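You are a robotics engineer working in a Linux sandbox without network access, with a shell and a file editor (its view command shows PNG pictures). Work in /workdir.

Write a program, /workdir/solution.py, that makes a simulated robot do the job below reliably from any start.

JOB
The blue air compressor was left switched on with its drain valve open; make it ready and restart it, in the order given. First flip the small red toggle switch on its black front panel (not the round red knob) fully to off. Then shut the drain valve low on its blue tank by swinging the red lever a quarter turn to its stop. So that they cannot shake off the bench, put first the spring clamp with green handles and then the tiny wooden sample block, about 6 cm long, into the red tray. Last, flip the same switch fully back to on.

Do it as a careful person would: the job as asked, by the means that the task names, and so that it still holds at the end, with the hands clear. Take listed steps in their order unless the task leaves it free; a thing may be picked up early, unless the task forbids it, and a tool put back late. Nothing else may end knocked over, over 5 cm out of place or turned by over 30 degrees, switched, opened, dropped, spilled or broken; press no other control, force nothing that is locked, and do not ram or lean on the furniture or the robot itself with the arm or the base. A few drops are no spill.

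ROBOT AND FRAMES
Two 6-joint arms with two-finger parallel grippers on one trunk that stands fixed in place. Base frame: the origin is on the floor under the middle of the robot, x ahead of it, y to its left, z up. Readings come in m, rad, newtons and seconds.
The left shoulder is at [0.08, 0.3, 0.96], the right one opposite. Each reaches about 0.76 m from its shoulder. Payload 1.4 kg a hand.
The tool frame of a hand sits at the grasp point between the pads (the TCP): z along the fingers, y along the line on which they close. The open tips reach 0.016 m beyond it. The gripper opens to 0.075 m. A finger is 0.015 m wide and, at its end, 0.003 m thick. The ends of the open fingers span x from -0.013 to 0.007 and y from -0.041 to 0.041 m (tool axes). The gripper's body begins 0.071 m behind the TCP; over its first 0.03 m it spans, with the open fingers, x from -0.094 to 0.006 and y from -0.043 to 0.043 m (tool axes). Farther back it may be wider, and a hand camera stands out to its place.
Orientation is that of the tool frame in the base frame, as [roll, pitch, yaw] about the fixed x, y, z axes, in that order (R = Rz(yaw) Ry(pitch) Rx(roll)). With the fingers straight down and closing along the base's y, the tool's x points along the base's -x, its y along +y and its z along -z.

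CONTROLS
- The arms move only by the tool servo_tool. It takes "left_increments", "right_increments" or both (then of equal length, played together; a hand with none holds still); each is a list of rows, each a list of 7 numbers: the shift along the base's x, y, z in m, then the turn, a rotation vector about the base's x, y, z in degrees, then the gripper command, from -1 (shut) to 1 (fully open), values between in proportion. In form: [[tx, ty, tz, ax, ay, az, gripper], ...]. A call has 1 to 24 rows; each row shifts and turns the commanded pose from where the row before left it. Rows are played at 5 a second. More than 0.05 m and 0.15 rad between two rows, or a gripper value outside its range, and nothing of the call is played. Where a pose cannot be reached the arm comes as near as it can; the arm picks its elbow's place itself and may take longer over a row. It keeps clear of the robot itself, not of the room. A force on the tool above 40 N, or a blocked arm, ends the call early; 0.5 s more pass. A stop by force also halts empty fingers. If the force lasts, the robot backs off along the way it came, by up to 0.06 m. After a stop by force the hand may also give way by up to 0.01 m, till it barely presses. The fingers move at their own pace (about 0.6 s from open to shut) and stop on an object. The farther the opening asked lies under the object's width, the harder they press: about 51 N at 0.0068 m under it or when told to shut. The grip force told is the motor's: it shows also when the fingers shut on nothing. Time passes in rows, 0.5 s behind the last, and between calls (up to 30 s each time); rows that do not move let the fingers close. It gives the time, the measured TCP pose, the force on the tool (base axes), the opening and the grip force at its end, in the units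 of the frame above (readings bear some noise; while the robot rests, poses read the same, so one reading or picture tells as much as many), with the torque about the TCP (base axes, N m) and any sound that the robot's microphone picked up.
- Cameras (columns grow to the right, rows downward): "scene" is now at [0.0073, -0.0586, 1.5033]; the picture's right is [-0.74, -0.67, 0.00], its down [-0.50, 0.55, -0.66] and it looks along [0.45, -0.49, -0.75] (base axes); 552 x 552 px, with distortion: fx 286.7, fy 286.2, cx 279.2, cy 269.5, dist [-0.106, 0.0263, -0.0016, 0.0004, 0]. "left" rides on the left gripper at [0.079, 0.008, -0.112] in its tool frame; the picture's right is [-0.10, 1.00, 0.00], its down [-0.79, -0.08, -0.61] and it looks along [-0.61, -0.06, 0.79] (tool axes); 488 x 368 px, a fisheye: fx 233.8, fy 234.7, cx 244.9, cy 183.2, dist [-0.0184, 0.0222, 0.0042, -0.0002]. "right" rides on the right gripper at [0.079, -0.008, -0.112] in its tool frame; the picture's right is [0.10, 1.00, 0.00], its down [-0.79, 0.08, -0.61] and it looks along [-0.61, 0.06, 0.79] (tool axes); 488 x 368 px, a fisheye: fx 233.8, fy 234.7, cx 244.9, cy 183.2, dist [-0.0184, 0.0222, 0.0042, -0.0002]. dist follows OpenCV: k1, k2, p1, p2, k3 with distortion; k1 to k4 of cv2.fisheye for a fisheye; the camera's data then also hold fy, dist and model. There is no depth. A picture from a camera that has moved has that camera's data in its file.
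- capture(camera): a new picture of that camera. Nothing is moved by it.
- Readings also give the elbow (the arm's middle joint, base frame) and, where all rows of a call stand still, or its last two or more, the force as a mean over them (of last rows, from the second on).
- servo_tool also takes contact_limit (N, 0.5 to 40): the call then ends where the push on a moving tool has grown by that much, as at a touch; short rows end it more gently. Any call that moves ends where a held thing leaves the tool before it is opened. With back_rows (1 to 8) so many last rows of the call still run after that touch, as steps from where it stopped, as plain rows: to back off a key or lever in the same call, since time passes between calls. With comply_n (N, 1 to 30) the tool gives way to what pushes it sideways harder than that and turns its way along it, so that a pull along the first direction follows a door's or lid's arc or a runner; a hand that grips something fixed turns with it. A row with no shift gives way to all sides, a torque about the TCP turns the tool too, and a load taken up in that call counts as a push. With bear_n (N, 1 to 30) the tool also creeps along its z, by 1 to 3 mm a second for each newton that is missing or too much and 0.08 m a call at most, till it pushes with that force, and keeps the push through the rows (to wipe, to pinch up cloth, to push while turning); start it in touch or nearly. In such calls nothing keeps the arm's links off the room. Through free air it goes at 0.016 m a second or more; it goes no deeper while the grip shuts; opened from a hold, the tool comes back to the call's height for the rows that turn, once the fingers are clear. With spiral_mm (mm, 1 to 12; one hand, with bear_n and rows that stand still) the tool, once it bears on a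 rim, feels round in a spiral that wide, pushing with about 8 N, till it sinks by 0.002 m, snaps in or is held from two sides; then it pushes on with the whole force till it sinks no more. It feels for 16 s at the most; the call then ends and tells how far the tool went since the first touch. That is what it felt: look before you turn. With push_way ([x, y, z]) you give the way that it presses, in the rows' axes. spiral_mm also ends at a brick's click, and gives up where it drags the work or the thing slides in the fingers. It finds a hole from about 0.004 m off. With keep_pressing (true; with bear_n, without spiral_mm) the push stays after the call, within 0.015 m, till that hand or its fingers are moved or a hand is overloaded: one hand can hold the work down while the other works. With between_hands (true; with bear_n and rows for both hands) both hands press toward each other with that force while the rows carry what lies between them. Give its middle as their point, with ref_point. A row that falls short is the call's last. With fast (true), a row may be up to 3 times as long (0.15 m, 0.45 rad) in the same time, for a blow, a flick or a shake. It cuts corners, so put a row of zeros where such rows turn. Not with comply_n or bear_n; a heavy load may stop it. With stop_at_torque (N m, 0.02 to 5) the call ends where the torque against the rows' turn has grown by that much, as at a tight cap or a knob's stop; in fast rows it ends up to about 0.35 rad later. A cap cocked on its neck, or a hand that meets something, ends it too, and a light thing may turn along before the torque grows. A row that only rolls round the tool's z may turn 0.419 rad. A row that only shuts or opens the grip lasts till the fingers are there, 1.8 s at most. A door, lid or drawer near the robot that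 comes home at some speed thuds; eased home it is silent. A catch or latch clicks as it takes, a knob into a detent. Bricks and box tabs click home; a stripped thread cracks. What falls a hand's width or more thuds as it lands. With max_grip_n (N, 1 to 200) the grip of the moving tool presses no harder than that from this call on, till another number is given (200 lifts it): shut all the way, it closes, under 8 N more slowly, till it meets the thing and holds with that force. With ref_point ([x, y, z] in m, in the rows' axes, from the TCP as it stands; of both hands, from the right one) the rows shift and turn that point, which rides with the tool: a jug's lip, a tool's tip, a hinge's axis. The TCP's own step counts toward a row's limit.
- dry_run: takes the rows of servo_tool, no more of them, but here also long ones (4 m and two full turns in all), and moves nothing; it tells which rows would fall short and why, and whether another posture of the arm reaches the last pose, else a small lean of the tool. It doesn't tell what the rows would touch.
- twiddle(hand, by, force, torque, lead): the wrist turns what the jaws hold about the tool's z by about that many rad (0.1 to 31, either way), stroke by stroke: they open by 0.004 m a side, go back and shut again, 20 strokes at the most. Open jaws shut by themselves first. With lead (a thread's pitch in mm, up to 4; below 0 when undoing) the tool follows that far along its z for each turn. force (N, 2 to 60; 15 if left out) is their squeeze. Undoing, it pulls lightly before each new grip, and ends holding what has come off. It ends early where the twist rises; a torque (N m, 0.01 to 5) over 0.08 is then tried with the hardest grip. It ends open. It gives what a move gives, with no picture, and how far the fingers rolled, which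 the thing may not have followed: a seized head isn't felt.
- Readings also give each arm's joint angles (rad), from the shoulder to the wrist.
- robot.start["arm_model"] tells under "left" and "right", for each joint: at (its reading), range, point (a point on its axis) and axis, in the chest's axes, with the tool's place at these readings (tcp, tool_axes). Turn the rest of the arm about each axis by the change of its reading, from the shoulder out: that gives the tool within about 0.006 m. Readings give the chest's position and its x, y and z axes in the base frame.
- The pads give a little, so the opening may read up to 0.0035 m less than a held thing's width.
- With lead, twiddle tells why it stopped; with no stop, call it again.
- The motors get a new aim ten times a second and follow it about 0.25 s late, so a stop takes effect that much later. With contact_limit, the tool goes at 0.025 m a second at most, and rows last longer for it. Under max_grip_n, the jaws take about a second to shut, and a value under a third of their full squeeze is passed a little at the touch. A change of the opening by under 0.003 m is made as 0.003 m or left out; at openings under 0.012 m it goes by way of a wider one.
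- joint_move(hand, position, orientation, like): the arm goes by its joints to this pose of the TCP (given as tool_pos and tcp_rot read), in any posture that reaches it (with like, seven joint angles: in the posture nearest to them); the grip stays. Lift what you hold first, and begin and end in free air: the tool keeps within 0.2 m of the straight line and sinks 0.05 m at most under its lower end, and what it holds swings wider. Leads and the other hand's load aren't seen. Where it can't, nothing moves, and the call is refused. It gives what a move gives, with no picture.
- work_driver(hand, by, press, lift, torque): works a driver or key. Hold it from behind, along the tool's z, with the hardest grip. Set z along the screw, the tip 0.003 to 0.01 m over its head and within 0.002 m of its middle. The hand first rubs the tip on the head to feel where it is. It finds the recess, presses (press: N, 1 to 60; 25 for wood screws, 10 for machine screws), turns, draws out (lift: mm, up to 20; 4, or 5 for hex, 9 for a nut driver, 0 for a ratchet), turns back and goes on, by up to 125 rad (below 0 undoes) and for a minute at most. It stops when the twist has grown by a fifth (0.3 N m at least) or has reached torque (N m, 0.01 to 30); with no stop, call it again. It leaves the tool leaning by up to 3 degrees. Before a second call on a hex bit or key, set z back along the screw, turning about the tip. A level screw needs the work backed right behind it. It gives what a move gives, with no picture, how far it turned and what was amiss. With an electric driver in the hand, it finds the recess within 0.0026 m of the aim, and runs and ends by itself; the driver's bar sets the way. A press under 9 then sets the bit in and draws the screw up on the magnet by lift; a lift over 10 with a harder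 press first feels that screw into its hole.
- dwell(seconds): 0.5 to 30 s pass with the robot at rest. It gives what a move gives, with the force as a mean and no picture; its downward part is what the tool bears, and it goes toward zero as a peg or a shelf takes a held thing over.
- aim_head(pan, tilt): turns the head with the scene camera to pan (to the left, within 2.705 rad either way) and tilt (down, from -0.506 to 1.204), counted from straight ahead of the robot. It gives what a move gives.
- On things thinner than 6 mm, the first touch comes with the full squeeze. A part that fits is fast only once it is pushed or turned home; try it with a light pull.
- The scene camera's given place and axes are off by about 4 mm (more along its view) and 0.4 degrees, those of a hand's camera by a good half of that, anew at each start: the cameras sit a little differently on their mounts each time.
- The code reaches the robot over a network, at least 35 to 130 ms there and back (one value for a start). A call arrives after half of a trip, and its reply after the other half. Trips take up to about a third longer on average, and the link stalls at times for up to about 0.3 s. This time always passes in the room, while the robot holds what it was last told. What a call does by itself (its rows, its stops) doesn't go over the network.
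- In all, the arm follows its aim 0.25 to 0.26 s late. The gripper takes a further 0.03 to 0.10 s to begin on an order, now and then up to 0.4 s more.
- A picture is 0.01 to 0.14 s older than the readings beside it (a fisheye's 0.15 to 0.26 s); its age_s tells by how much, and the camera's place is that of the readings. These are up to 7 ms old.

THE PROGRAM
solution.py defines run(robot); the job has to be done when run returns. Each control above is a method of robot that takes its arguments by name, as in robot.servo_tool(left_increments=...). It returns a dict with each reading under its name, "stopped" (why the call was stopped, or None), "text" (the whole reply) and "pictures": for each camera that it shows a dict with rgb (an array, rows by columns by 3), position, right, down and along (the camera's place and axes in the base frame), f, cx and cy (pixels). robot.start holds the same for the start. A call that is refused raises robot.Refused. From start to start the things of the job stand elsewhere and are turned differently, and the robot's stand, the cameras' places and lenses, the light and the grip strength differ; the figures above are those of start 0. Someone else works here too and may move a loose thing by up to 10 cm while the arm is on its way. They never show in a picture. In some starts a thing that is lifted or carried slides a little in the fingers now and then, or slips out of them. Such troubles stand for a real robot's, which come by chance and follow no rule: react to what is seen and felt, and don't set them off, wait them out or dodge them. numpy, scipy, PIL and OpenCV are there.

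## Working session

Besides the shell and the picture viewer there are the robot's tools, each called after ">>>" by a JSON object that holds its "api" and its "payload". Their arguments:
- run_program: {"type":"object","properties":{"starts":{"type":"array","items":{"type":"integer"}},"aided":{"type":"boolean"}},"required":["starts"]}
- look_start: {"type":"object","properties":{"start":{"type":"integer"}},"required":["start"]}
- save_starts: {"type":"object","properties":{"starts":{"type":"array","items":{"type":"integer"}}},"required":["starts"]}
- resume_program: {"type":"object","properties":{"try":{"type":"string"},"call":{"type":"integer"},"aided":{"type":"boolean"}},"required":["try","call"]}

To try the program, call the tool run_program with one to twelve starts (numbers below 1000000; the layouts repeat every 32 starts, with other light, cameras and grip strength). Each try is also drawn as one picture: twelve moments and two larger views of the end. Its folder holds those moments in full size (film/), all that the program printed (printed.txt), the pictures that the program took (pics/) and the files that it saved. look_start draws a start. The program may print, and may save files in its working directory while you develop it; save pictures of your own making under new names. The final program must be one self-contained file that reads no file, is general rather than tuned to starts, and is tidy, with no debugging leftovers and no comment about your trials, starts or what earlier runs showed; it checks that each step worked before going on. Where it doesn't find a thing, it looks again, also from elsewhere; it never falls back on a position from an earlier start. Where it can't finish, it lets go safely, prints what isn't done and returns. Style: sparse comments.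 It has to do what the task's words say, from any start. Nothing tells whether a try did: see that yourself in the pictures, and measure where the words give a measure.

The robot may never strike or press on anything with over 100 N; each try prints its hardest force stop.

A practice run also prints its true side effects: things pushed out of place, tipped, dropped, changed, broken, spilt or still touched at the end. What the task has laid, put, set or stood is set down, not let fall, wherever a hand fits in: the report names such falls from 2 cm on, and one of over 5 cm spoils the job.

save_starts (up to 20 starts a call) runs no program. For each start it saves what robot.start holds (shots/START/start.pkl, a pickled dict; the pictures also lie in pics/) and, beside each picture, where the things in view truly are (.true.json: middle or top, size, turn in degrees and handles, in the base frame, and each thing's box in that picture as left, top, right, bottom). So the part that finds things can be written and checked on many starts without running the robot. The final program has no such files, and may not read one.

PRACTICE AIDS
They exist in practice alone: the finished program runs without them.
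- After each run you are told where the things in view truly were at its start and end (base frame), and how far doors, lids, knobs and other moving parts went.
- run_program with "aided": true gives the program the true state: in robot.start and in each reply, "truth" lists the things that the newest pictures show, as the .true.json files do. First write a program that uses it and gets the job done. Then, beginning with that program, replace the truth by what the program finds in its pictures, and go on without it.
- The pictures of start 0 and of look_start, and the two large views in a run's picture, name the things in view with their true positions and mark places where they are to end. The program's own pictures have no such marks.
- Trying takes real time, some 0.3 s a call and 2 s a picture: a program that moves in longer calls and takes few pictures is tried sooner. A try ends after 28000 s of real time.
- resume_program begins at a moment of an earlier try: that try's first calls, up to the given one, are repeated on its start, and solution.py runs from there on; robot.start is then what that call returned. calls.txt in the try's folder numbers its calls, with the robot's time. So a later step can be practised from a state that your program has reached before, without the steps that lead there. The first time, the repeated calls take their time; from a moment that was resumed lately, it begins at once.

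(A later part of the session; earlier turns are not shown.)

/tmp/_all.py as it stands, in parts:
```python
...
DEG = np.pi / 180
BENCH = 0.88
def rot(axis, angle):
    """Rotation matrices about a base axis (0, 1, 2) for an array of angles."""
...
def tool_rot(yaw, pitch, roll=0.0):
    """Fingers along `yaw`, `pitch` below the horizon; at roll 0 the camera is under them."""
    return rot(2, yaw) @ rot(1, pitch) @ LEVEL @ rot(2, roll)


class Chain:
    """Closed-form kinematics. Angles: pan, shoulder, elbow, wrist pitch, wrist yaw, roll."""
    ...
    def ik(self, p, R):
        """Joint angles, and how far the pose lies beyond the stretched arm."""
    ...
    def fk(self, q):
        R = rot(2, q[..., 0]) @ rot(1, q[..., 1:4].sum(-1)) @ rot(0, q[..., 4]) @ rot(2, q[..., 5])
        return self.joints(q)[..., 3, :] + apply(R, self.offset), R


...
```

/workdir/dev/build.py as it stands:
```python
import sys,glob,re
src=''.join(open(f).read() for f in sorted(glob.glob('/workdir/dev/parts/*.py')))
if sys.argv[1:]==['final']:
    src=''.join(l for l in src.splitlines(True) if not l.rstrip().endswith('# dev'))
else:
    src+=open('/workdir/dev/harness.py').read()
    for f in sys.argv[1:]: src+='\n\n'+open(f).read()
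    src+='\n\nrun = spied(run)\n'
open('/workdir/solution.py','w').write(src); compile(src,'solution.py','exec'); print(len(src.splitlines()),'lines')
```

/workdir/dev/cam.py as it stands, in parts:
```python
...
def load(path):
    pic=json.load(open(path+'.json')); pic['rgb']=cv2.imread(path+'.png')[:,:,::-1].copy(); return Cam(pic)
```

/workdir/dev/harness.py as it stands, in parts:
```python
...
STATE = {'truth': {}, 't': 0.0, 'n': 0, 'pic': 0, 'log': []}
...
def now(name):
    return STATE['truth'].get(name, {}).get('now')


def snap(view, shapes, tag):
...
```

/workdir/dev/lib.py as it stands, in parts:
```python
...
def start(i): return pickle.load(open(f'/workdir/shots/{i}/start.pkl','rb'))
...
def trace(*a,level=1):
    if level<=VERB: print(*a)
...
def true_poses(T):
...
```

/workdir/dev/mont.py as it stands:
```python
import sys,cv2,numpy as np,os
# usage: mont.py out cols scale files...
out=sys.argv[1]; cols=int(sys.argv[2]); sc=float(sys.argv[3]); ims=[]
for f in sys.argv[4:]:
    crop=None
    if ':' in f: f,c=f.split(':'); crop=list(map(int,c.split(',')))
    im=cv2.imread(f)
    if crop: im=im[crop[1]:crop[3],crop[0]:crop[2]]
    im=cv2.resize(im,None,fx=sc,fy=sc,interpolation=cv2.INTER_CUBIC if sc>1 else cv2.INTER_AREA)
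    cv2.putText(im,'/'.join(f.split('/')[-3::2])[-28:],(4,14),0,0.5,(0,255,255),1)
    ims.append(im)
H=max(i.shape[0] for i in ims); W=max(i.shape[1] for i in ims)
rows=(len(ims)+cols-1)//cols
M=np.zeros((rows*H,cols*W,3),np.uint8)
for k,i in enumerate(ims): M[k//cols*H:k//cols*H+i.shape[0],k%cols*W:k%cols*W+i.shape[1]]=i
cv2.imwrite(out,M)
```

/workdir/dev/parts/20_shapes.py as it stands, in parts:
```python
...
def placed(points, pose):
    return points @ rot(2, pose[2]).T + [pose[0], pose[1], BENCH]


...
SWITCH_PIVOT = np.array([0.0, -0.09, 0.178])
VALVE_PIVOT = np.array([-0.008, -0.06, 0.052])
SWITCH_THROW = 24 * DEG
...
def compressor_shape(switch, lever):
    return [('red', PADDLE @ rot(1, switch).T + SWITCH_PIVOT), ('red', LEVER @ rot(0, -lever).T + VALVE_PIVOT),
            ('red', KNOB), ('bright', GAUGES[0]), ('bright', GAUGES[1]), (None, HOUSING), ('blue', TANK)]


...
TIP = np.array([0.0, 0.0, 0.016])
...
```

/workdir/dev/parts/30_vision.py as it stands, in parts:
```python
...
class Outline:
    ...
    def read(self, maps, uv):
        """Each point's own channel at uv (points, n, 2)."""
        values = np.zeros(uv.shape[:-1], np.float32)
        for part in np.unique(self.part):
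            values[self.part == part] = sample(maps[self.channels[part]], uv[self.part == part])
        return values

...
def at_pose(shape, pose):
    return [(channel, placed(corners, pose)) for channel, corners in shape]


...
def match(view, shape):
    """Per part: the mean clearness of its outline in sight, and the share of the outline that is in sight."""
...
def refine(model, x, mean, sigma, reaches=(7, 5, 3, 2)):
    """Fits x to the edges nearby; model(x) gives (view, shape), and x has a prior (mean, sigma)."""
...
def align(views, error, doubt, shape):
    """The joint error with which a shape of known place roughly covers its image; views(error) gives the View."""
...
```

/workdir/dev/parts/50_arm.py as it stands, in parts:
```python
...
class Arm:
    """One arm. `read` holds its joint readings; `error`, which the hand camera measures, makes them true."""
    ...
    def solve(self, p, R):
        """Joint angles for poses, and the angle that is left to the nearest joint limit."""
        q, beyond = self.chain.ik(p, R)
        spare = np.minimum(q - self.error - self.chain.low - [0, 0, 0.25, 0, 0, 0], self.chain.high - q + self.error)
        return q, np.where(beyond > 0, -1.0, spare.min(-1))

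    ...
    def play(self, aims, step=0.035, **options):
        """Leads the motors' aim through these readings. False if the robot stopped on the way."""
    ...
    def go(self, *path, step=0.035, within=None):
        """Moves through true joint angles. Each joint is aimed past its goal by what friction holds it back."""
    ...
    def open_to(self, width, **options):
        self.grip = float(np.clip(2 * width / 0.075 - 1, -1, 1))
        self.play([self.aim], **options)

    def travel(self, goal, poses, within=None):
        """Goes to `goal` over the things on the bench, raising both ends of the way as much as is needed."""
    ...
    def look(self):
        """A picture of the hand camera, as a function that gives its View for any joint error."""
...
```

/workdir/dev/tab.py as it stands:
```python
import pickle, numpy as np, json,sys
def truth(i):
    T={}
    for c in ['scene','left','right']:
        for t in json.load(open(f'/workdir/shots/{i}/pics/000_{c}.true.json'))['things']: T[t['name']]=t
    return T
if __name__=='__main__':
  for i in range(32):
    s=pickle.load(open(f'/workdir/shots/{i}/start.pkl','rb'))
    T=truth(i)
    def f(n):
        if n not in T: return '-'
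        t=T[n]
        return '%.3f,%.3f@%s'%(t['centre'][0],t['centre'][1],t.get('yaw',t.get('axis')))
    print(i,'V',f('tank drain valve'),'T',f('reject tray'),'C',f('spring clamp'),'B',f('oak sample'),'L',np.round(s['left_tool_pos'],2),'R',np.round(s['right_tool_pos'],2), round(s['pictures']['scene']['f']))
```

>>> {"api": "run_program", "payload": {"starts": [4], "aided": true}}

```text
start 4: the program ran to its end; ended at 69 s after 84 calls; force stops 0; side effects: none; picture: runs/005_start4/film.png
truly, at the start (base frame, m): compressor switch middle [0.731, 0.08, 1.064], turned to 24.0 degrees (shut -24.0, open 24.0); tank drain valve middle [0.737, 0.11, 0.951], turned to 90.0 degrees (shut 0.0, open 90.0); spring clamp middle [0.484, 0.176, 0.89], turned -139.0 degrees; reject tray middle [0.558, -0.045, 0.91], turned 90.0 degrees; oak sample middle [0.402, -0.033, 0.889], turned -143.0 degrees; nailer safety nose middle [0.44, -0.192, 0.906], slid to -0.0 (shut 0.0, open 0.006); spring clamp handle middle [0.451, 0.2, 0.89], turned to -0.0 degrees (shut 0.0, open 38.0); nailer trigger middle [0.494, -0.315, 0.906], slid to -0.0 (shut 0.0, open 0.006); brad nailer middle [0.537, -0.295, 0.906], turned 90.0 degrees; newel block middle [0.53, 0.4, 0.924], turned -10.0 degrees; nailer magazine middle [0.56, -0.201, 0.904], slid to 0.0 (shut 0.0, open 0.11); pulls drawer middle [0.564, -0.123, 0.761], slid to 0.0 (shut 0.0, open 0.328); nailer magazine catch middle [0.625, -0.186, 0.906], turned to -0.0 degrees (shut 0.0, open 14.0); hinges drawer middle [0.564, 0.493, 0.761], slid to 0.0 (shut 0.0, open 0.328); niche back middle [0.43, -0.65, 0.886], turned -93.0 degrees
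truly, at the end (base frame, m): compressor switch middle [0.731, 0.08, 1.064], turned to 23.9 degrees (shut -24.0, open 24.0); tank drain valve middle [0.738, 0.109, 0.951], turned to 89.8 degrees (shut 0.0, open 90.0); spring clamp middle [0.484, 0.176, 0.89], turned -139.0 degrees; reject tray middle [0.558, -0.045, 0.91], turned 90.0 degrees; oak sample middle [0.402, -0.033, 0.889], turned -143.0 degrees; air regulator knob middle [0.735, 0.17, 1.058], turned to 45.0 degrees (shut -90.0, open 90.0); nailer safety nose middle [0.44, -0.192, 0.906], slid to -0.0 (shut 0.0, open 0.006); nailer trigger middle [0.494, -0.315, 0.906], slid to -0.0 (shut 0.0, open 0.006); brad nailer middle [0.537, -0.295, 0.906], turned 90.0 degrees; air compressor middle [0.827, 0.17, 1.057], turned -90.0 degrees; safety valve ring middle [0.725, 0.27, 1.058], slid to -0.0 (shut 0.0, open 0.008); spring clamp handle middle [0.451, 0.2, 0.89], turned to -0.0 degrees (shut 0.0, open 38.0); nailer magazine catch middle [0.625, -0.186, 0.906], turned to -0.0 degrees (shut 0.0, open 14.0); nailer magazine middle [0.56, -0.201, 0.904], slid to 0.0 (shut 0.0, open 0.11); pulls drawer middle [0.564, -0.123, 0.761], slid to 0.0 (shut 0.0, open 0.328); newel block middle [0.53, 0.4, 0.924], turned -10.0 degrees
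truly, parts that move: compressor switch turns from -24 (shut) to 24 (open) degrees: 24 at the start, 23.5 to 24 on the way, 23.9 at the end; tank drain valve turns from 0 (shut) to 90 (open) degrees: 90 at the start, 89.8 to 90 on the way, 89.8 at the end; nailer safety nose slides from 0 (shut) to 6 (open) mm: -0 at the start, -0 to -0 on the way, -0 at the end; spring clamp handle turns from 0 (shut) to 38 (open) degrees: -0 at the start, -0 to -0 on the way, -0 at the end; nailer trigger slides from 0 (shut) to 6 (open) mm: -0 at the start, -0 to -0 on the way, -0 at the end; nailer magazine slides from 0 (shut) to 110 (open) mm: 0 at the start, 0 to 0 on the way, 0 at the end; pulls drawer slides from 0 (shut) to 328 (open) mm: 0 at the start, 0 to 0 on the way, 0 at the end; nailer magazine catch turns from 0 (shut) to 14 (open) degrees: -0 at the start, -0 to -0 on the way, -0 at the end
```

```bash
cd /workdir/runs/005_start4 && cut -c1-170 trace.txt; ls; python ../../dev/mont.py ../../pics/m.png 4 0.8 fit_*.jpg
```

```text
[  1   1.1]   go l 0 [-0.7  0.6  1.1] 0.3 deg lag [ -2. -11.  -3.  -3.   1.  -1.] [-1.   0.2 -2.4]
[  2   2.3]   go r 0 [ 0.1 -0.5  0.4] 0.3 deg lag [  2. -13.  -4.   1.  -0.  -0.] [-0.2  0.9 -2.3]
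[  3   3.5]  travel left 3 cost 0.15 margin 0.044
[  4   8.3]   go l 0 [-0.6  1.5 -0.5] 0.2 deg lag [ -6.  13. -13.  -9.  -8.  -3.] [-4.2  1.2  1.9]
[  6   9.3]    ! capture {'taken': ''} None
[  6   9.3] look [ 7. 17. 10. 19.  5. -1.] dp [  1.   3. -20.] angles [23.2 90.2] true 24.0 90.0 [1.  1.  0.  1.  0.  0.  0.7]
[  7  10.6]   go l 0 [-1.3 -0.5  2.8] 0.4 deg lag [  4.  18. -17.  13.   1.   4.] [-10.8   2.8  -2. ]
[  8  11.4]   go l 1 [ 0.6  0.2 -1.2] 0.3 deg lag [  4.  16. -13.   5.  -1.   5.] [-5.9  1.8 -1. ]
[ 10  12.4]    ! capture {'taken': ''} None
[ 10  12.4] look [ 5. 19.  5. 18. 11. -2.] dp [  2.   0. -19.] angles [22.7 89.1] true 23.9 90.0 [ 1.   1.  -0.1  1.   0.   0.   0.7]
[ 11  13.4]   go l 0 [-1.1  0.3  0.2] 0.3 deg lag [  4.  20. -24.  15.   4.  10.] [-13.    3.2  -2.9]
[ 13  14.5]    ! capture {'taken': ''} None
[ 13  14.5] look [ 5. 18.  1. 26. 13.  5.] dp [  2.   1. -19.] angles [20.  90.6] true 23.9 90.0 [1.  0.9 0.8 1.  0.  0.  0.6]
[ 13  14.5] tip [-13.6 -89.1 209.3]
[ 14  15.4]   go l 0 [-1.4 -2.  -6.8] 0.6 deg lag [ 0. 19. -1. -4. -4. -3.] [-4.   3.2  1.3]
[ 15  16.3]   go l 1 [ 0.1  0.9 -5.4] 0.9 deg lag [  2.  17. -14.  -2.  -3.   6.] [-11.7   3.2  -2.6]
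[ 16  17.1]   go l 2 [-0.3 -1.9 -1. ] 0.2 deg lag [  1.  15. -18.   3.   1.   5.] [-7.1  2.8 -1.2]
[ 17  17.8]   go l 3 [ 0.4  0.3 -0.3] 0.2 deg lag [  3.  14. -16.   5.   6.  -6.] [-6.7  1.4 -0.9]
[ 18  18.6] push [-11.9 -89.6 198.9] lag [  3.  18. -16.   6.   8.  -5.] [-2.3  0.5  0.4]
[ 19  19.4] push [-10.6 -89.1 193.3] lag [  1.  18. -12.   0.   6.  -2.] [-12.4   2.8  -1.4]
[ 20  20.1] push [-10.1 -90.  193.6] lag [  3.  24. -12.   9.   7.  -1.] [-5.3  1.6  1.3]
[ 22  21.2]    ! capture {'taken': ''} None
[ 22  21.2] look [11. 23. -4. 20. 29. 21.] dp [  3.   2. -19.] angles [10.3 92.1] true 23.6 90.0 [0.8 0.9 0.  1.  0.  0.  0.6]
[ 23  22.2] push [ -8.  -89.2 192.9] lag [ 1. 27. -8. 17.  1. -1.] [-8.6  1.5  0.5]
[ 24  22.9] push [ -7.6 -89.4 192.6] lag [ 1. 33. -6. 17.  0.  2.] [-10.1   3.    0.6]
[ 25  23.7] push [ -7.6 -90.  192. ] lag [ 2. 41. -7. 19.  1.  4.] [-10.7   3.5   2.2]
[ 27  24.8]    ! capture {'taken': ''} None
[ 27  24.8] look [13. 22. -8. 27. 33. 20.] dp [  3.   3. -18.] angles [ 6.8 92.7] true 23.6 90.0 [0.8 0.9 0.  1.  0.  0.  0.6]
[ 28  25.7] push [ -7.5 -89.5 192.8] lag [ 0. 49. -2. 12. -7.  3.] [-12.6   3.2   3.3]
[ 29  26.5] push [ -7.4 -90.3 192.4] lag [ 2. 56. -1. 12. -5.  4.] [-14.1   5.3   4. ]
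[ 30  27.3] push [ -7.6 -91.  191.8] lag [ 3. 64. -2. 14. -5.  4.] [-22.7   7.5   3.3]
[ 32  28.3]    ! capture {'taken': ''} None
[ 32  28.3] look [ 17.  20. -13.  34.  38.  19.] dp [  3.   4. -16.] angles [ 9.6 92.1] true 23.6 90.0 [0.8 1.  0.  1.  0.  0.  0.6]
[ 33  29.3] push [ -7.1 -89.4 193.2] lag [ -0.  71.  -2.  18. -15.   5.] [-17.2   4.3   4.9]
[ 34  30.1] push [ -7.2 -90.4 192.4] lag [  0.  78.  -0.  16. -19.   4.] [-26.6   9.2   3.1]
[ 35  30.8] push [ -7.1 -90.4 192. ] lag [ -2.  85.  -1.  21. -26.   5.] [-26.6   8.6   4.8]
[ 37  31.9]    ! capture {'taken': ''} None
[ 37  31.9] look [ 16.  18. -20.  49.  27.   4.] dp [  3.   6. -14.] angles [12.7 91. ] true 23.5 90.0 [0.9 0.9 0.  1.  0.  0.  0.6]
[ 38  33.5]    ! servo_tool {'heard': 'click'} None
[ 38  33.5]   go l 0 [-7.1  5.2 45.7] 4.5 deg lag [ -2. -15.  10. -14.  -5.   4.] [ 9.6 -2.   0.1]
[ 39  34.6]   go l 1 [-0.9  2.1 -8.1] 1.2 deg lag [ 1. 15. -3.  7.  8.  2.] [1.1 0.  1.9]
[ 40  35.4]   go l 2 [-1.1 -1.4 -1.9] 0.3 deg lag [ -1.  15. -14.  -6.   7.   1.] [-2.2  0.9  0.9]
[ 41  36.2]   go l 3 [0.9 1.3 1.3] 0.4 deg lag [  2.  15. -11.  -4.  -3.  -1.] [-7.2  2.4 -0.7]
[ 42  36.9]   go l 4 [-0.9 -0.7 -4.2] 0.5 deg lag [-2. 13.  4.  5.  4.  4.] [-0.2  0.   1.8]
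[ 44  38.0]    ! capture {'taken': ''} None
[ 44  38.0] look [ 18.  31. -23.  44.  25.  -2.] dp [  6.   6. -19.] angles [-4.4 89.6] true 24.0 90.0 [0.3 1.  0.  1.  0.  0.  0.6]
[ 45  39.2]   go l 0 [-0.7 -1.1 -1.5] 0.4 deg lag [ -1. -13.   9. -13.  -6.   5.] [ 6.8 -1.5  0.6]
[ 45  39.2]  travel left 2 cost 0.02 margin 0.040
[ 46  40.4]   go l 0 [ 0.2 -0.  -2.3] 0.4 deg lag [ 2.  8. -8. 12.  2.  9.] [-10.4   1.5  -1. ]
[ 48  41.5]    ! capture {'taken': ''} None
[ 48  41.5] look [ 20.  35. -26.  40.  38.  -7.] dp [  3.   6. -16.] angles [-7.2 88.8] true 24.0 90.0 [0.4 1.  1.  0.9 1.  0.  0.5]
[ 49  42.7]   go l 0 [-0.6  1.2  2.8] 0.2 deg lag [  1.  16. -12.  12.  -6.   8.] [-10.4   1.6  -0.3]
[ 50  43.5]   go l 1 [ 0.  -0.6 -0.8] 0.4 deg lag [ -0.  15. -12.   9.   2.  -2.] [-2.7  0.6 -0.9]
[ 52  44.5]    ! capture {'taken': ''} None
[ 52  44.5] look [ 23.  41. -38.  40.  42.  -2.] dp [  4.   8. -17.] angles [-22.3  88.1] true 24.0 90.0 [0.1 1.  1.  0.9 1.  0.  0.7]
[ 53  45.7]   go l 0 [-1.  -0.6  1.8] 0.2 deg lag [  3.  20. -16.   8.   0.   4.] [-3.3  1.   1. ]
[ 54  46.5]   go l 1 [1.3 0.1 0.8] 0.3 deg lag [ 3. 16. -9. -5. -3.  4.] [-12.    1.1  -0.4]
[ 56  47.5]    ! capture {'taken': ''} None
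[ 56  47.5] look [ 19.  50. -57.  49.  41.   5.] dp [  5.   6. -17.] angles [-13.9  88.3] true 24.0 90.0 [0.4 0.9 0.7 1.  0.9 0.  0.5]
[ 56  47.5] tip [  6.7 -38.   86.9]
[ 57  48.6] push [  8.1 -40.4  86.6] lag [ -6.  16. -11.  -1.  -8.   1.] [-7.5  0.8 -0.1]
[ 58  49.3] push [  8.3 -50.2  87.5] lag [-4. 15. -8.  0. -7. -1.] [-8.1  1.2  0. ]
[ 59  50.1] push [ 10.2 -52.   88. ] lag [-11.  17.  -9.   1.  -1.  -0.] [-0.5  2.2  0.3]
[ 61  51.1]    ! capture {'taken': ''} None
[ 61  51.1] look [ 29.  50. -62.  55.  49.  17.] dp [  6.  11. -17.] angles [-6.5 89.7] true 24.0 90.0 [0.7 1.  0.6 0.9 0.9 0.  0.6]
[ 62  52.2] push [ 13.2 -47.3  87.9] lag [-19.  19. -13.   4.   8.  -2.] [-9.2  5.4  1.4]
[ 63  52.9] push [ 15.  -48.1  83.6] lag [-25.  17. -16.  -2.  24.  -3.] [-8.5  4.5  0.7]
[ 64  53.7] push [ 15.8 -48.6  78.6] lag [-33.  16. -19. -15.  35.  -4.] [-7.8  6.3  0.1]
[ 66  54.7]    ! capture {'taken': ''} None
[ 66  54.7] look [ 32.  53. -63.  52.  45.  20.] dp [  7.  14. -18.] angles [ 1.1 90.7] true 23.9 89.9 [0.9 1.  0.7 1.  0.9 0.  0.5]
[ 67  55.8] push [ 18.3 -46.1  70.9] lag [-41.  12. -23. -21.  44.  -7.] [-11.4   8.1  -0.5]
[ 68  56.5] push [ 19.5 -46.9  66.8] lag [-47.  11. -23. -34.  57.  -7.] [-11.1   9.3  -0.6]
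[ 69  57.3] push [ 20.  -47.3  65.8] lag [-56.  16. -21. -55.  64. -12.] [-5.4  9.2 -0.3]
[ 71  58.3]    ! capture {'taken': ''} None
[ 71  58.3] look [ 33.  52. -60.  47.  32.  23.] dp [  8.  17. -19.] angles [ 2.3 91.9] true 23.9 89.9 [0.9 0.9 0.5 0.9 0.9 0.  0.5]
[ 72  59.4] push [ 21.8 -44.1  64.4] lag [-64.  21. -25. -67.  71. -12.] [-14.5  11.3   0.6]
[ 74  60.4]    ! capture {'taken': ''} None
[ 74  60.4] look [ 33.  49. -57.  46.  30.  22.] dp [  7.  18. -18.] angles [ 3.3 91.4] true 23.9 89.8 [0.9 0.9 0.6 1.  0.9 0.  0.5]
[ 75  62.2]   go l 0 [-20.8 -50.7   7.9] 8.0 deg lag [  8. -19.   5.  -3.   8.  -4.] [ 8.1 -4.2 -0.6]
[ 76  63.0]    ! servo_tool {'stopped in row 1 (left hand)': "the force on the tool changed by as much as was asked; the commanded pose now lies on the row's line, as far
[ 76  63.0] STOPPED stopped in row 1 (left hand): the force on the tool changed by as much as was asked; the commanded pose now lies on the row's line, as far along as th
[ 76  63.0] t: 63.0
left_tool_pos: [0.6199, 0.0509, 1.0183]
left_tcp_rot: [-1.873, -0.035, -1.962]
left_ft_force: [1.9, -1.1, -0.3]
left_torque: [0.0, 0.01, 0.01]
left_width: 0.0
left_gripper_force: 42.8
left_joint angles: [0.328, 0.525, 0.0, 1.691, -0.344, 1.501, 1.585]
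left_elbow: [0.2039, 0.2509, 1.1881]
rig
[ 77  63.7] after [0. 0. 0. 0. 0. 0.] [-1. -0. -1.  4. -1. -0.]
[ 78  64.5] after [-12. -12. -12. -12. -12. -12.] [-6.  1. -6. -6. -5. -7.]
[ 79  65.3] after [-24. -24. -24. -24. -24. -24.] [-23.  -9. -16. -16. -19. -13.]
[ 80  66.0] after [-36. -36. -36. -36. -36. -36.] [-35. -22. -28. -31. -37. -28.]
[ 81  66.9] after [-24. -24. -24. -24. -24. -24.] [-30. -22. -25. -32. -31. -29.]
[ 82  67.7] after [-12. -12. -12. -12. -12. -12.] [-17. -21. -25. -15. -15. -16.]
[ 83  68.4] after [0. 0. 0. 0. 0. 0.] [ -8. -13. -10.  -2. -13.  -8.]
[ 84  69.2] after [12. 12. 12. 12. 12. 12.] [ 8. -1.  3.  8.  5.  5.]
calls.txt
film
film.png
fit_006_a.jpg
fit_010_b.jpg
fit_013_c.jpg
fit_022_d.jpg
fit_027_d.jpg
fit_032_d.jpg
fit_037_d.jpg
fit_044_e.jpg
fit_048_f.jpg
fit_052_g.jpg
fit_056_h.jpg
fit_061_i.jpg
fit_066_i.jpg
fit_071_i.jpg
fit_074_j.jpg
log.pkl
pics
printed.txt
solution.py
trace.txt
```

View /workdir/pics/m.png

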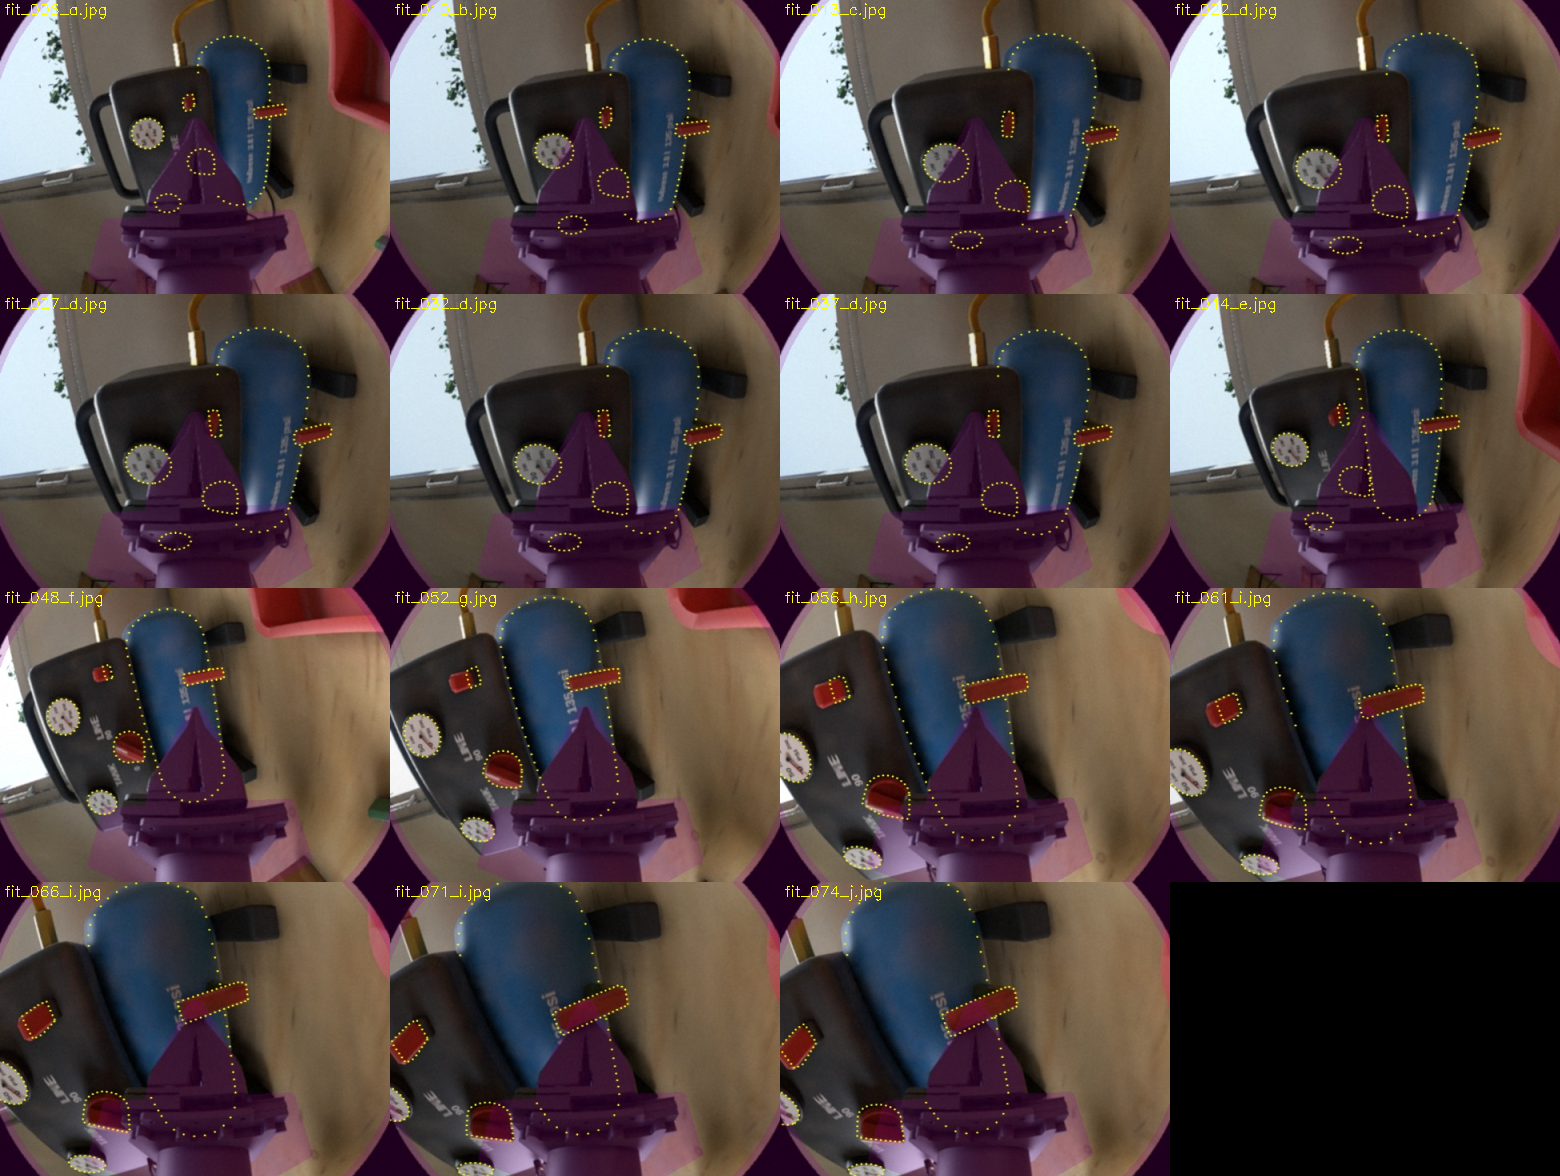

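```bash
cd /workdir/dev && grep -m1 'STOPPED' ../runs/005_start4/trace.txt; cat > t5.py <<'E'
from lib import *
L=pickle.load(open('/workdir/runs/005_start4/log.pkl','rb')); s=start(4)
C=Chain(s['arm_model']['left'],np.array(s['chest position']))
def pose(r): return np.array(r['left_tool_pos']),Rotation.from_euler('xyz',r['left_tcp_rot']).as_matrix()
def jac(q):
    p,R=C.fk(q); P,Q=C.fk(q+np.eye(6)*1e-5); return np.r_[((P-p)/1e-5).T,Rotation.from_matrix(Q@R.T).as_rotvec().T/1e-5]
p,R=pose(s); X=[];Y=[]
for n,kw,r in L[:75]:
    for row in kw.get('left_increments',[]): p=p+row[:3]; R=Rotation.from_rotvec(row[3:6],degrees=True).as_matrix()@R
    if 'left_tool_pos' in r:
        q=C.ik(*pose(r))[0]; X.append(C.ik(p,R)[0]-q); Y.append(-jac(q).T@np.r_[r['left_ft_force'],r['left_torque']])
        if n=='dwell': print(r['t'],np.round(X[-1]*1000),Y[-1],r['left_ft_force'],r['left_torque'])
X=np.array(X);Y=np.array(Y)
for j in range(6):
    k=np.polyfit(X[:,j],Y[:,j],1); print(j,k,np.std(Y[:,j]-np.polyval(k,X[:,j])))
E
python t5.py
```

```text
[ 76  63.0] STOPPED stopped in row 1 (left hand): the force on the tool changed by as much as was asked; the commanded pose now lies on the row's line, as far along as the tool got
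9.3 [ -4.  12. -13.  -7.  -4.  -3.] [-0.302  0.422 -0.6   -0.254  0.029 -0.099] [-3.9, 2.0, -0.1] [0.08, 0.06, -0.01]
12.4 [  4.  15. -14.   9.  -3.   5.] [ 0.112 -0.488 -1.421 -0.603 -0.13  -0.135] [-5.5, 1.8, -2.2] [0.0, -0.07, -0.02]
14.5 [  3.  19. -17.  13.   4.   8.] [ 0.815  0.274 -0.865 -0.388 -0.314 -0.068] [-6.8, 1.0, -1.2] [-0.02, -0.05, 0.01]
21.2 [  3.  24. -11.   9.   7.  -1.] [ 0.449  0.699 -0.235 -0.126 -0.162 -0.081] [-4.6, 0.8, 0.2] [0.08, 0.04, 0.03]
24.8 [ 2. 42. -2.  9.  0.  3.] [-0.451  1.957 -0.295 -0.151 -0.001 -0.008] [-10.2, 3.9, 0.9] [0.03, 0.1, 0.12]
28.3 [ 1. 64. -1. 13. -9.  3.] [-0.257  4.886  0.559  0.301 -0.195  0.038] [-18.1, 6.2, 3.7] [0.08, 0.12, 0.16]
31.9 [ -2.  85.  -1.  21. -26.   5.] [-0.208  6.914  1.004  0.477 -0.338  0.068] [-24.2, 8.1, 5.8] [0.16, 0.3, 0.23]
38.0 [-1. 13.  4.  6.  4.  4.] [ 0.203  0.823  0.593  0.326 -0.023  0.081] [-0.3, -0.3, 1.2] [-0.03, -0.03, 0.05]
41.5 [ 1.  9. -8. 11.  2.  9.] [ 0.563  0.198 -0.981 -0.433 -0.329 -0.054] [-5.3, 0.5, -0.2] [-0.03, -0.03, 0.03]
44.5 [ -0.  15. -13.  10.   2.  -2.] [ 0.215  0.679 -0.493 -0.253 -0.25  -0.037] [-5.1, 1.0, 0.8] [0.0, 0.01, 0.01]
47.5 [  3.  17. -10.  -4.  -3.   4.] [ 1.404  0.893 -0.429 -0.286 -0.6   -0.022] [-6.8, -0.4, 1.0] [-0.03, -0.02, 0.02]
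51.1 [-11.  16.  -8.   1.  -1.  -0.] [-0.331  0.379 -0.386 -0.261 -0.137 -0.082] [-3.9, 1.7, 0.4] [0.01, 0.02, -0.1]
54.7 [-33.  16. -19. -14.  35.  -4.] [-1.773  0.081 -1.397 -0.831  0.095 -0.17 ] [-8.8, 5.2, -0.3] [-0.05, -0.06, -0.12]
58.3 [-56.  15. -20. -55.  64. -12.] [-3.546  0.818 -1.221 -0.939  0.519 -0.177] [-10.4, 8.3, 1.0] [-0.06, 0.02, -0.16]
60.4 [-64.  21. -25. -67.  71. -12.] [-5.13   0.835 -1.803 -1.39   0.846 -0.25 ] [-13.8, 11.6, 1.0] [-0.08, 0.04, -0.19]
0 [79.278  0.128] 0.5098869482428906
1 [80.602 -0.611] 0.564314292630743
2 [87.251  0.334] 0.6080566278647376
3 [15.267 -0.261] 0.4093748058159745
4 [13.087 -0.162] 0.2081752101363932
5 [ 7.538 -0.063] 0.08092221013908046
```

```bash
cd /workdir
cat > dev/exp4.py <<'E'
K = np.array([80, 80, 80, 10, 10, 10.0])
def panel_look(arm, poses, state, tag):
    views = arm.look(); c = poses['compressor']
    shape = lambda x: at_pose(compressor_shape(x[6], x[7]), c)
    x0 = np.r_[arm.error, state]
    x = x0.copy(); x[:6] = align(views, arm.error, arm.DOUBT, shape(x))
    x = refine(lambda x: (views(x[:6]), shape(x)), x, x0, np.r_[arm.DOUBT, 0.3, 0.3], (8, 6, 4, 3, 2))
    arm.error = x[:6]; v = views(x[:6]); q, s = match(v, shape(x)); snap(v, [shape(x)], tag)
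    trace('look', np.round(x[:6] * 1000), 'dp', np.round((arm.pose()[0] - arm.chain.fk(arm.read)[0]) * 1000), 'angles', np.round(x[6:] / DEG, 1), 'true', now('compressor switch'), now('tank drain valve'), np.round(q, 1))

def jac(arm, q):
    p, R = arm.chain.fk(q); P, Q = arm.chain.fk(q + np.eye(6) * 1e-5); t = np.array([0, 0, 0.005])
    return (P + Q @ t - p - R @ t) / 1e-5

def run(robot):
    arms = {s: Arm(robot, s) for s in ('left', 'right')}
    poses = true_poses(STATE['truth']); c = poses['compressor']; F = rot(2, c[2])
    for arm in arms.values():
        p, R = arm.pose(); arm.go(arm.solve(p + [0, 0, max(0, 0.98 - p[2])], R)[0])
    arm = arms['left']; arm.open_to(0)
    def at(local): return arm.solve(placed(np.array(local), c) - R @ TIP, R)[0]
    def tip(): p, Q = arm.pose(); return np.round(F.T @ (p + Q @ TIP - [*c[:2], BENCH]) * 1000, 1)
    def ramp(way, stop):
        q0 = arm.read.copy(); t0 = tip()
        for f in (1, 2, 3, 4, 5, 6, 7, 8, 10, 12, 14, 16, 18, 20):
            arm.play([q0 + jac(arm, q0) @ (F @ way) * f / K], step=0.02); trace('push', f, tip(), 'lag', np.round((arm.aim - arm.read) * 1000), arm.force)
            if (tip() - t0) @ way > stop: break
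        arm.play([arm.read], step=0.02)
    S = SWITCH_PIVOT; st = [SWITCH_THROW, np.pi / 2]
    V = VALVE_PIVOT; R = tool_rot(c[2] - 15 * DEG, 20 * DEG, -90 * DEG)
    arm.travel(at(V + [-0.07, 0.025, 0.06]), poses); panel_look(arm, poses, st, 'f')
    arm.go(at(V + [-0.025, 0.025, 0.04]), within=0.002); panel_look(arm, poses, st, 'g')
    arm.go(at(V + [0.012, 0.018, 0.031]), within=0.002); trace('tip', tip())
    ramp(np.array([0, -1, 0]), 16); panel_look(arm, poses, st, 'h')
    arm.go(at(V + [-0.07, 0.0, 0.06]))
    R = tool_rot(c[2] - 10 * DEG, 8 * DEG, -90 * DEG); st[1] = now('tank drain valve') * DEG
    arm.travel(at(S + [-0.06, 0, 0.03]), poses); panel_look(arm, poses, st, 'a')
    arm.go(at(S + [-0.014, 0, 0.022]), within=0.002); trace('tip', tip())
    ramp(np.array([0, 0, -1]), 18)
    arm.go(at(S + [-0.07, 0, -0.02])); panel_look(arm, poses, [-st[0], st[1]], 'e')
E
python dev/build.py dev/exp4.py
```

```text
706 lines
```

>>> {"api": "run_program", "payload": {"starts": [4,1,6], "aided": true}}

```text
start 4: the program ran to its end; ended at 49 s after 46 calls; force stops 0; side effects: none; picture: runs/006_start4/film.png
truly, at the start (base frame, m): compressor switch middle [0.731, 0.08, 1.064], turned to 24.0 degrees (shut -24.0, open 24.0); tank drain valve middle [0.737, 0.11, 0.951], turned to 90.0 degrees (shut 0.0, open 90.0); spring clamp middle [0.484, 0.176, 0.89], turned -139.0 degrees; reject tray middle [0.558, -0.045, 0.91], turned 90.0 degrees; oak sample middle [0.402, -0.033, 0.889], turned -143.0 degrees; nailer safety nose middle [0.44, -0.192, 0.906], slid to -0.0 (shut 0.0, open 0.006); spring clamp handle middle [0.451, 0.2, 0.89], turned to -0.0 degrees (shut 0.0, open 38.0); nailer trigger middle [0.494, -0.315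, 0.906], slid to -0.0 (shut 0.0, open 0.006); brad nailer middle [0.537, -0.295, 0.906], turned 90.0 degrees; newel block middle [0.53, 0.4, 0.924], turned -10.0 degrees; nailer magazine middle [0.56, -0.201, 0.904], slid to 0.0 (shut 0.0, open 0.11); pulls drawer middle [0.564, -0.123, 0.761], slid to 0.0 (shut 0.0, open 0.328); nailer magazine catch middle [0.625, -0.186, 0.906], turned to -0.0 degrees (shut 0.0, open 14.0); hinges drawer middle [0.564, 0.493, 0.761], slid to 0.0 (shut 0.0, open 0.328); niche back middle [0.43, -0.65, 0.886], turned -93.0 degrees
truly, at the end (base frame, m): compressor switch middle [0.731, 0.08, 1.052], turned to -24.0 degrees (shut -24.0, open 24.0); tank drain valve middle [0.737, 0.109, 0.951], turned to 89.3 degrees (shut 0.0, open 90.0); spring clamp middle [0.484, 0.176, 0.89], turned -139.0 degrees; reject tray middle [0.558, -0.045, 0.91], turned 90.0 degrees; oak sample middle [0.402, -0.033, 0.889], turned -143.0 degrees; air regulator knob middle [0.735, 0.17, 1.058], turned to 45.0 degrees (shut -90.0, open 90.0); nailer safety nose middle [0.44, -0.192, 0.906], slid to -0.0 (shut 0.0, open 0.006); air compressor middle [0.827, 0.17, 1.057], turned -90.0 degrees; safety valve ring middle [0.725, 0.27, 1.058], slid to -0.0 (shut 0.0, open 0.008); nailer trigger middle [0.494, -0.315, 0.906], slid to -0.0 (shut 0.0, open 0.006); brad nailer middle [0.537, -0.295, 0.906], turned 90.0 degrees; nailer magazine middle [0.56, -0.201, 0.904], slid to 0.0 (shut 0.0, open 0.11); spring clamp handle middle [0.451, 0.2, 0.89], turned to -0.0 degrees (shut 0.0, open 38.0); nailer magazine catch middle [0.625, -0.186, 0.906], turned to -0.0 degrees (shut 0.0, open 14.0); pulls drawer middle [0.564, -0.123, 0.761], slid to 0.0 (shut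 0.0, open 0.328); newel block middle [0.53, 0.4, 0.924], turned -10.0 degrees
truly, parts that move: compressor switch turns from -24 (shut) to 24 (open) degrees: 24 at the start, -24 to 24 on the way, -24 at the end; tank drain valve turns from 0 (shut) to 90 (open) degrees: 90 at the start, 89.3 to 90 on the way, 89.3 at the end; nailer safety nose slides from 0 (shut) to 6 (open) mm: -0 at the start, -0 to -0 on the way, -0 at the end; spring clamp handle turns from 0 (shut) to 38 (open) degrees: -0 at the start, -0 to -0 on the way, -0 at the end; nailer trigger slides from 0 (shut) to 6 (open) mm: -0 at the start, -0 to -0 on the way, -0 at the end; nailer magazine slides from 0 (shut) to 110 (open) mm: 0 at the start, 0 to 0 on the way, 0 at the end; pulls drawer slides from 0 (shut) to 328 (open) mm: 0 at the start, 0 to 0 on the way, 0 at the end; nailer magazine catch turns from 0 (shut) to 14 (open) degrees: -0 at the start, -0 to -0 on the way, -0 at the end

start 1: the program ran to its end; ended at 62 s after 52 calls; force stops 0; side effects: none; picture: runs/006_start1/film.png
truly, at the start (base frame, m): compressor switch middle [0.731, 0.13, 1.064], turned to 24.0 degrees (shut -24.0, open 24.0); tank drain valve middle [0.737, 0.16, 0.951], turned to 90.0 degrees (shut 0.0, open 90.0); spring clamp middle [0.504, 0.248, 0.89], turned 156.0 degrees; reject tray middle [0.558, 0.005, 0.91], turned 90.0 degrees; oak sample middle [0.386, 0.098, 0.889], turned -127.0 degrees; nailer trigger middle [0.494, -0.265, 0.906], slid to -0.0 (shut 0.0, open 0.006); brad nailer middle [0.537, -0.245, 0.906], turned 90.0 degrees; nailer safety nose middle [0.44, -0.142, 0.906], slid to -0.0 (shut 0.0, open 0.006); spring clamp handle middle [0.513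, 0.287, 0.89], turned to -0.0 degrees (shut 0.0, open 38.0); newel block middle [0.53, 0.45, 0.924], turned -10.0 degrees; nailer magazine middle [0.56, -0.151, 0.904], slid to 0.0 (shut 0.0, open 0.11); niche back middle [0.43, -0.6, 0.886], turned -93.0 degrees; nailer magazine catch middle [0.625, -0.136, 0.906], turned to -0.0 degrees (shut 0.0, open 14.0); pulls drawer middle [0.564, -0.073, 0.761], slid to 0.0 (shut 0.0, open 0.328); hinges drawer middle [0.564, 0.543, 0.761], slid to 0.0 (shut 0.0, open 0.328)
truly, at the end (base frame, m): compressor switch middle [0.731, 0.13, 1.052], turned to -24.0 degrees (shut -24.0, open 24.0); tank drain valve middle [0.738, 0.156, 0.951], turned to 78.9 degrees (shut 0.0, open 90.0); spring clamp middle [0.504, 0.248, 0.89], turned 156.0 degrees; reject tray middle [0.558, 0.005, 0.91], turned 90.0 degrees; oak sample middle [0.386, 0.098, 0.889], turned -127.0 degrees; air regulator knob middle [0.735, 0.22, 1.058], turned to 45.0 degrees (shut -90.0, open 90.0); air compressor middle [0.827, 0.22, 1.057], turned -90.0 degrees; safety valve ring middle [0.725, 0.32, 1.058], slid to -0.0 (shut 0.0, open 0.008); nailer trigger middle [0.494, -0.265, 0.906], slid to -0.0 (shut 0.0, open 0.006); brad nailer middle [0.537, -0.245, 0.906], turned 90.0 degrees; nailer safety nose middle [0.44, -0.142, 0.906], slid to -0.0 (shut 0.0, open 0.006); spring clamp handle middle [0.513, 0.287, 0.89], turned to -0.0 degrees (shut 0.0, open 38.0); nailer magazine catch middle [0.625, -0.136, 0.906], turned to -0.0 degrees (shut 0.0, open 14.0); nailer magazine middle [0.56, -0.151, 0.904], slid to 0.0 (shut 0.0, open 0.11); niche back middle [0.43, -0.6, 0.886], turned -93.0 degrees; pulls drawer middle [0.564, -0.073, 0.761], slid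 to 0.0 (shut 0.0, open 0.328)
truly, parts that move: compressor switch turns from -24 (shut) to 24 (open) degrees: 24 at the start, -24 to 24 on the way, -24 at the end; tank drain valve turns from 0 (shut) to 90 (open) degrees: 90 at the start, 78.9 to 90 on the way, 78.9 at the end; nailer trigger slides from 0 (shut) to 6 (open) mm: -0 at the start, -0 to -0 on the way, -0 at the end; nailer safety nose slides from 0 (shut) to 6 (open) mm: -0 at the start, -0 to -0 on the way, -0 at the end; spring clamp handle turns from 0 (shut) to 38 (open) degrees: -0 at the start, -0 to -0 on the way, -0 at the end; nailer magazine slides from 0 (shut) to 110 (open) mm: 0 at the start, 0 to 0 on the way, 0 at the end; nailer magazine catch turns from 0 (shut) to 14 (open) degrees: -0 at the start, -0 to -0 on the way, -0 at the end; pulls drawer slides from 0 (shut) to 328 (open) mm: 0 at the start, 0 to 0 on the way, 0 at the end

start 6: the program ran to its end; ended at 47 s after 50 calls; force stops 0; side effects: none; picture: runs/006_start6/film.png
truly, at the start (base frame, m): compressor switch middle [0.681, 0.08, 1.064], turned to 24.0 degrees (shut -24.0, open 24.0); tank drain valve middle [0.687, 0.11, 0.951], turned to 90.0 degrees (shut 0.0, open 90.0); spring clamp middle [0.528, 0.253, 0.89], turned -39.0 degrees; reject tray middle [0.508, -0.045, 0.91], turned 90.0 degrees; oak sample middle [0.38, -0.048, 0.889], turned 57.0 degrees; newel block middle [0.48, 0.4, 0.924], turned -10.0 degrees; spring clamp handle middle [0.51, 0.217, 0.89], turned to -0.0 degrees (shut 0.0, open 38.0); niche back middle [0.38, -0.65, 0.886], turned -93.0 degrees; nailer trigger middle [0.444, -0.315, 0.906], slid to -0.0 (shut 0.0, open 0.006); brad nailer middle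 [0.487, -0.295, 0.906], turned 90.0 degrees; nailer safety nose middle [0.39, -0.192, 0.906], slid to -0.0 (shut 0.0, open 0.006); safety valve ring middle [0.675, 0.27, 1.058], slid to -0.0 (shut 0.0, open 0.008); hinges drawer middle [0.514, 0.493, 0.761], slid to 0.0 (shut 0.0, open 0.328); nailer magazine middle [0.51, -0.201, 0.904], slid to 0.0 (shut 0.0, open 0.11); air regulator knob middle [0.685, 0.17, 1.058], turned to 45.0 degrees (shut -90.0, open 90.0); vise screw middle [0.201, 0.668, 0.888], turned to 3547.5 degrees (shut 0.0, open 7200.0)
truly, at the end (base frame, m): compressor switch middle [0.681, 0.08, 1.052], turned to -24.0 degrees (shut -24.0, open 24.0); tank drain valve middle [0.688, 0.107, 0.951], turned to 81.4 degrees (shut 0.0, open 90.0); spring clamp middle [0.528, 0.253, 0.89], turned -39.0 degrees; reject tray middle [0.508, -0.045, 0.91], turned 90.0 degrees; oak sample middle [0.38, -0.048, 0.889], turned 57.0 degrees; air regulator knob middle [0.685, 0.17, 1.058], turned to 45.0 degrees (shut -90.0, open 90.0); air compressor middle [0.777, 0.17, 1.057], turned -90.0 degrees; safety valve ring middle [0.675, 0.27, 1.058], slid to -0.0 (shut 0.0, open 0.008); spring clamp handle middle [0.51, 0.217, 0.89], turned to -0.0 degrees (shut 0.0, open 38.0); niche back middle [0.38, -0.65, 0.886], turned -93.0 degrees; nailer trigger middle [0.444, -0.315, 0.906], slid to -0.0 (shut 0.0, open 0.006); brad nailer middle [0.487, -0.295, 0.906], turned 90.0 degrees; nailer magazine catch middle [0.575, -0.186, 0.906], turned to -0.0 degrees (shut 0.0, open 14.0); nailer magazine middle [0.51, -0.201, 0.904], slid to 0.0 (shut 0.0, open 0.11); nailer safety nose middle [0.39, -0.192, 0.906], slid to -0.0 (shut 0.0, open 0.006); pulls drawer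 middle [0.514, -0.123, 0.761], slid to 0.0 (shut 0.0, open 0.328)
truly, parts that move: compressor switch turns from -24 (shut) to 24 (open) degrees: 24 at the start, -24 to 24 on the way, -24 at the end; tank drain valve turns from 0 (shut) to 90 (open) degrees: 90 at the start, 81.4 to 90 on the way, 81.4 at the end; spring clamp handle turns from 0 (shut) to 38 (open) degrees: -0 at the start, -0 to -0 on the way, -0 at the end; nailer trigger slides from 0 (shut) to 6 (open) mm: -0 at the start, -0 to -0 on the way, -0 at the end; nailer safety nose slides from 0 (shut) to 6 (open) mm: -0 at the start, -0 to -0 on the way, -0 at the end; safety valve ring slides from 0 (shut) to 8 (open) mm: -0 at the start, -0 to -0 on the way, -0 at the end; hinges drawer slides from 0 (shut) to 328 (open) mm: 0 at the start, 0 to 0 on the way, 0 at the end; nailer magazine slides from 0 (shut) to 110 (open) mm: 0 at the start, 0 to 0 on the way, 0 at the end
```

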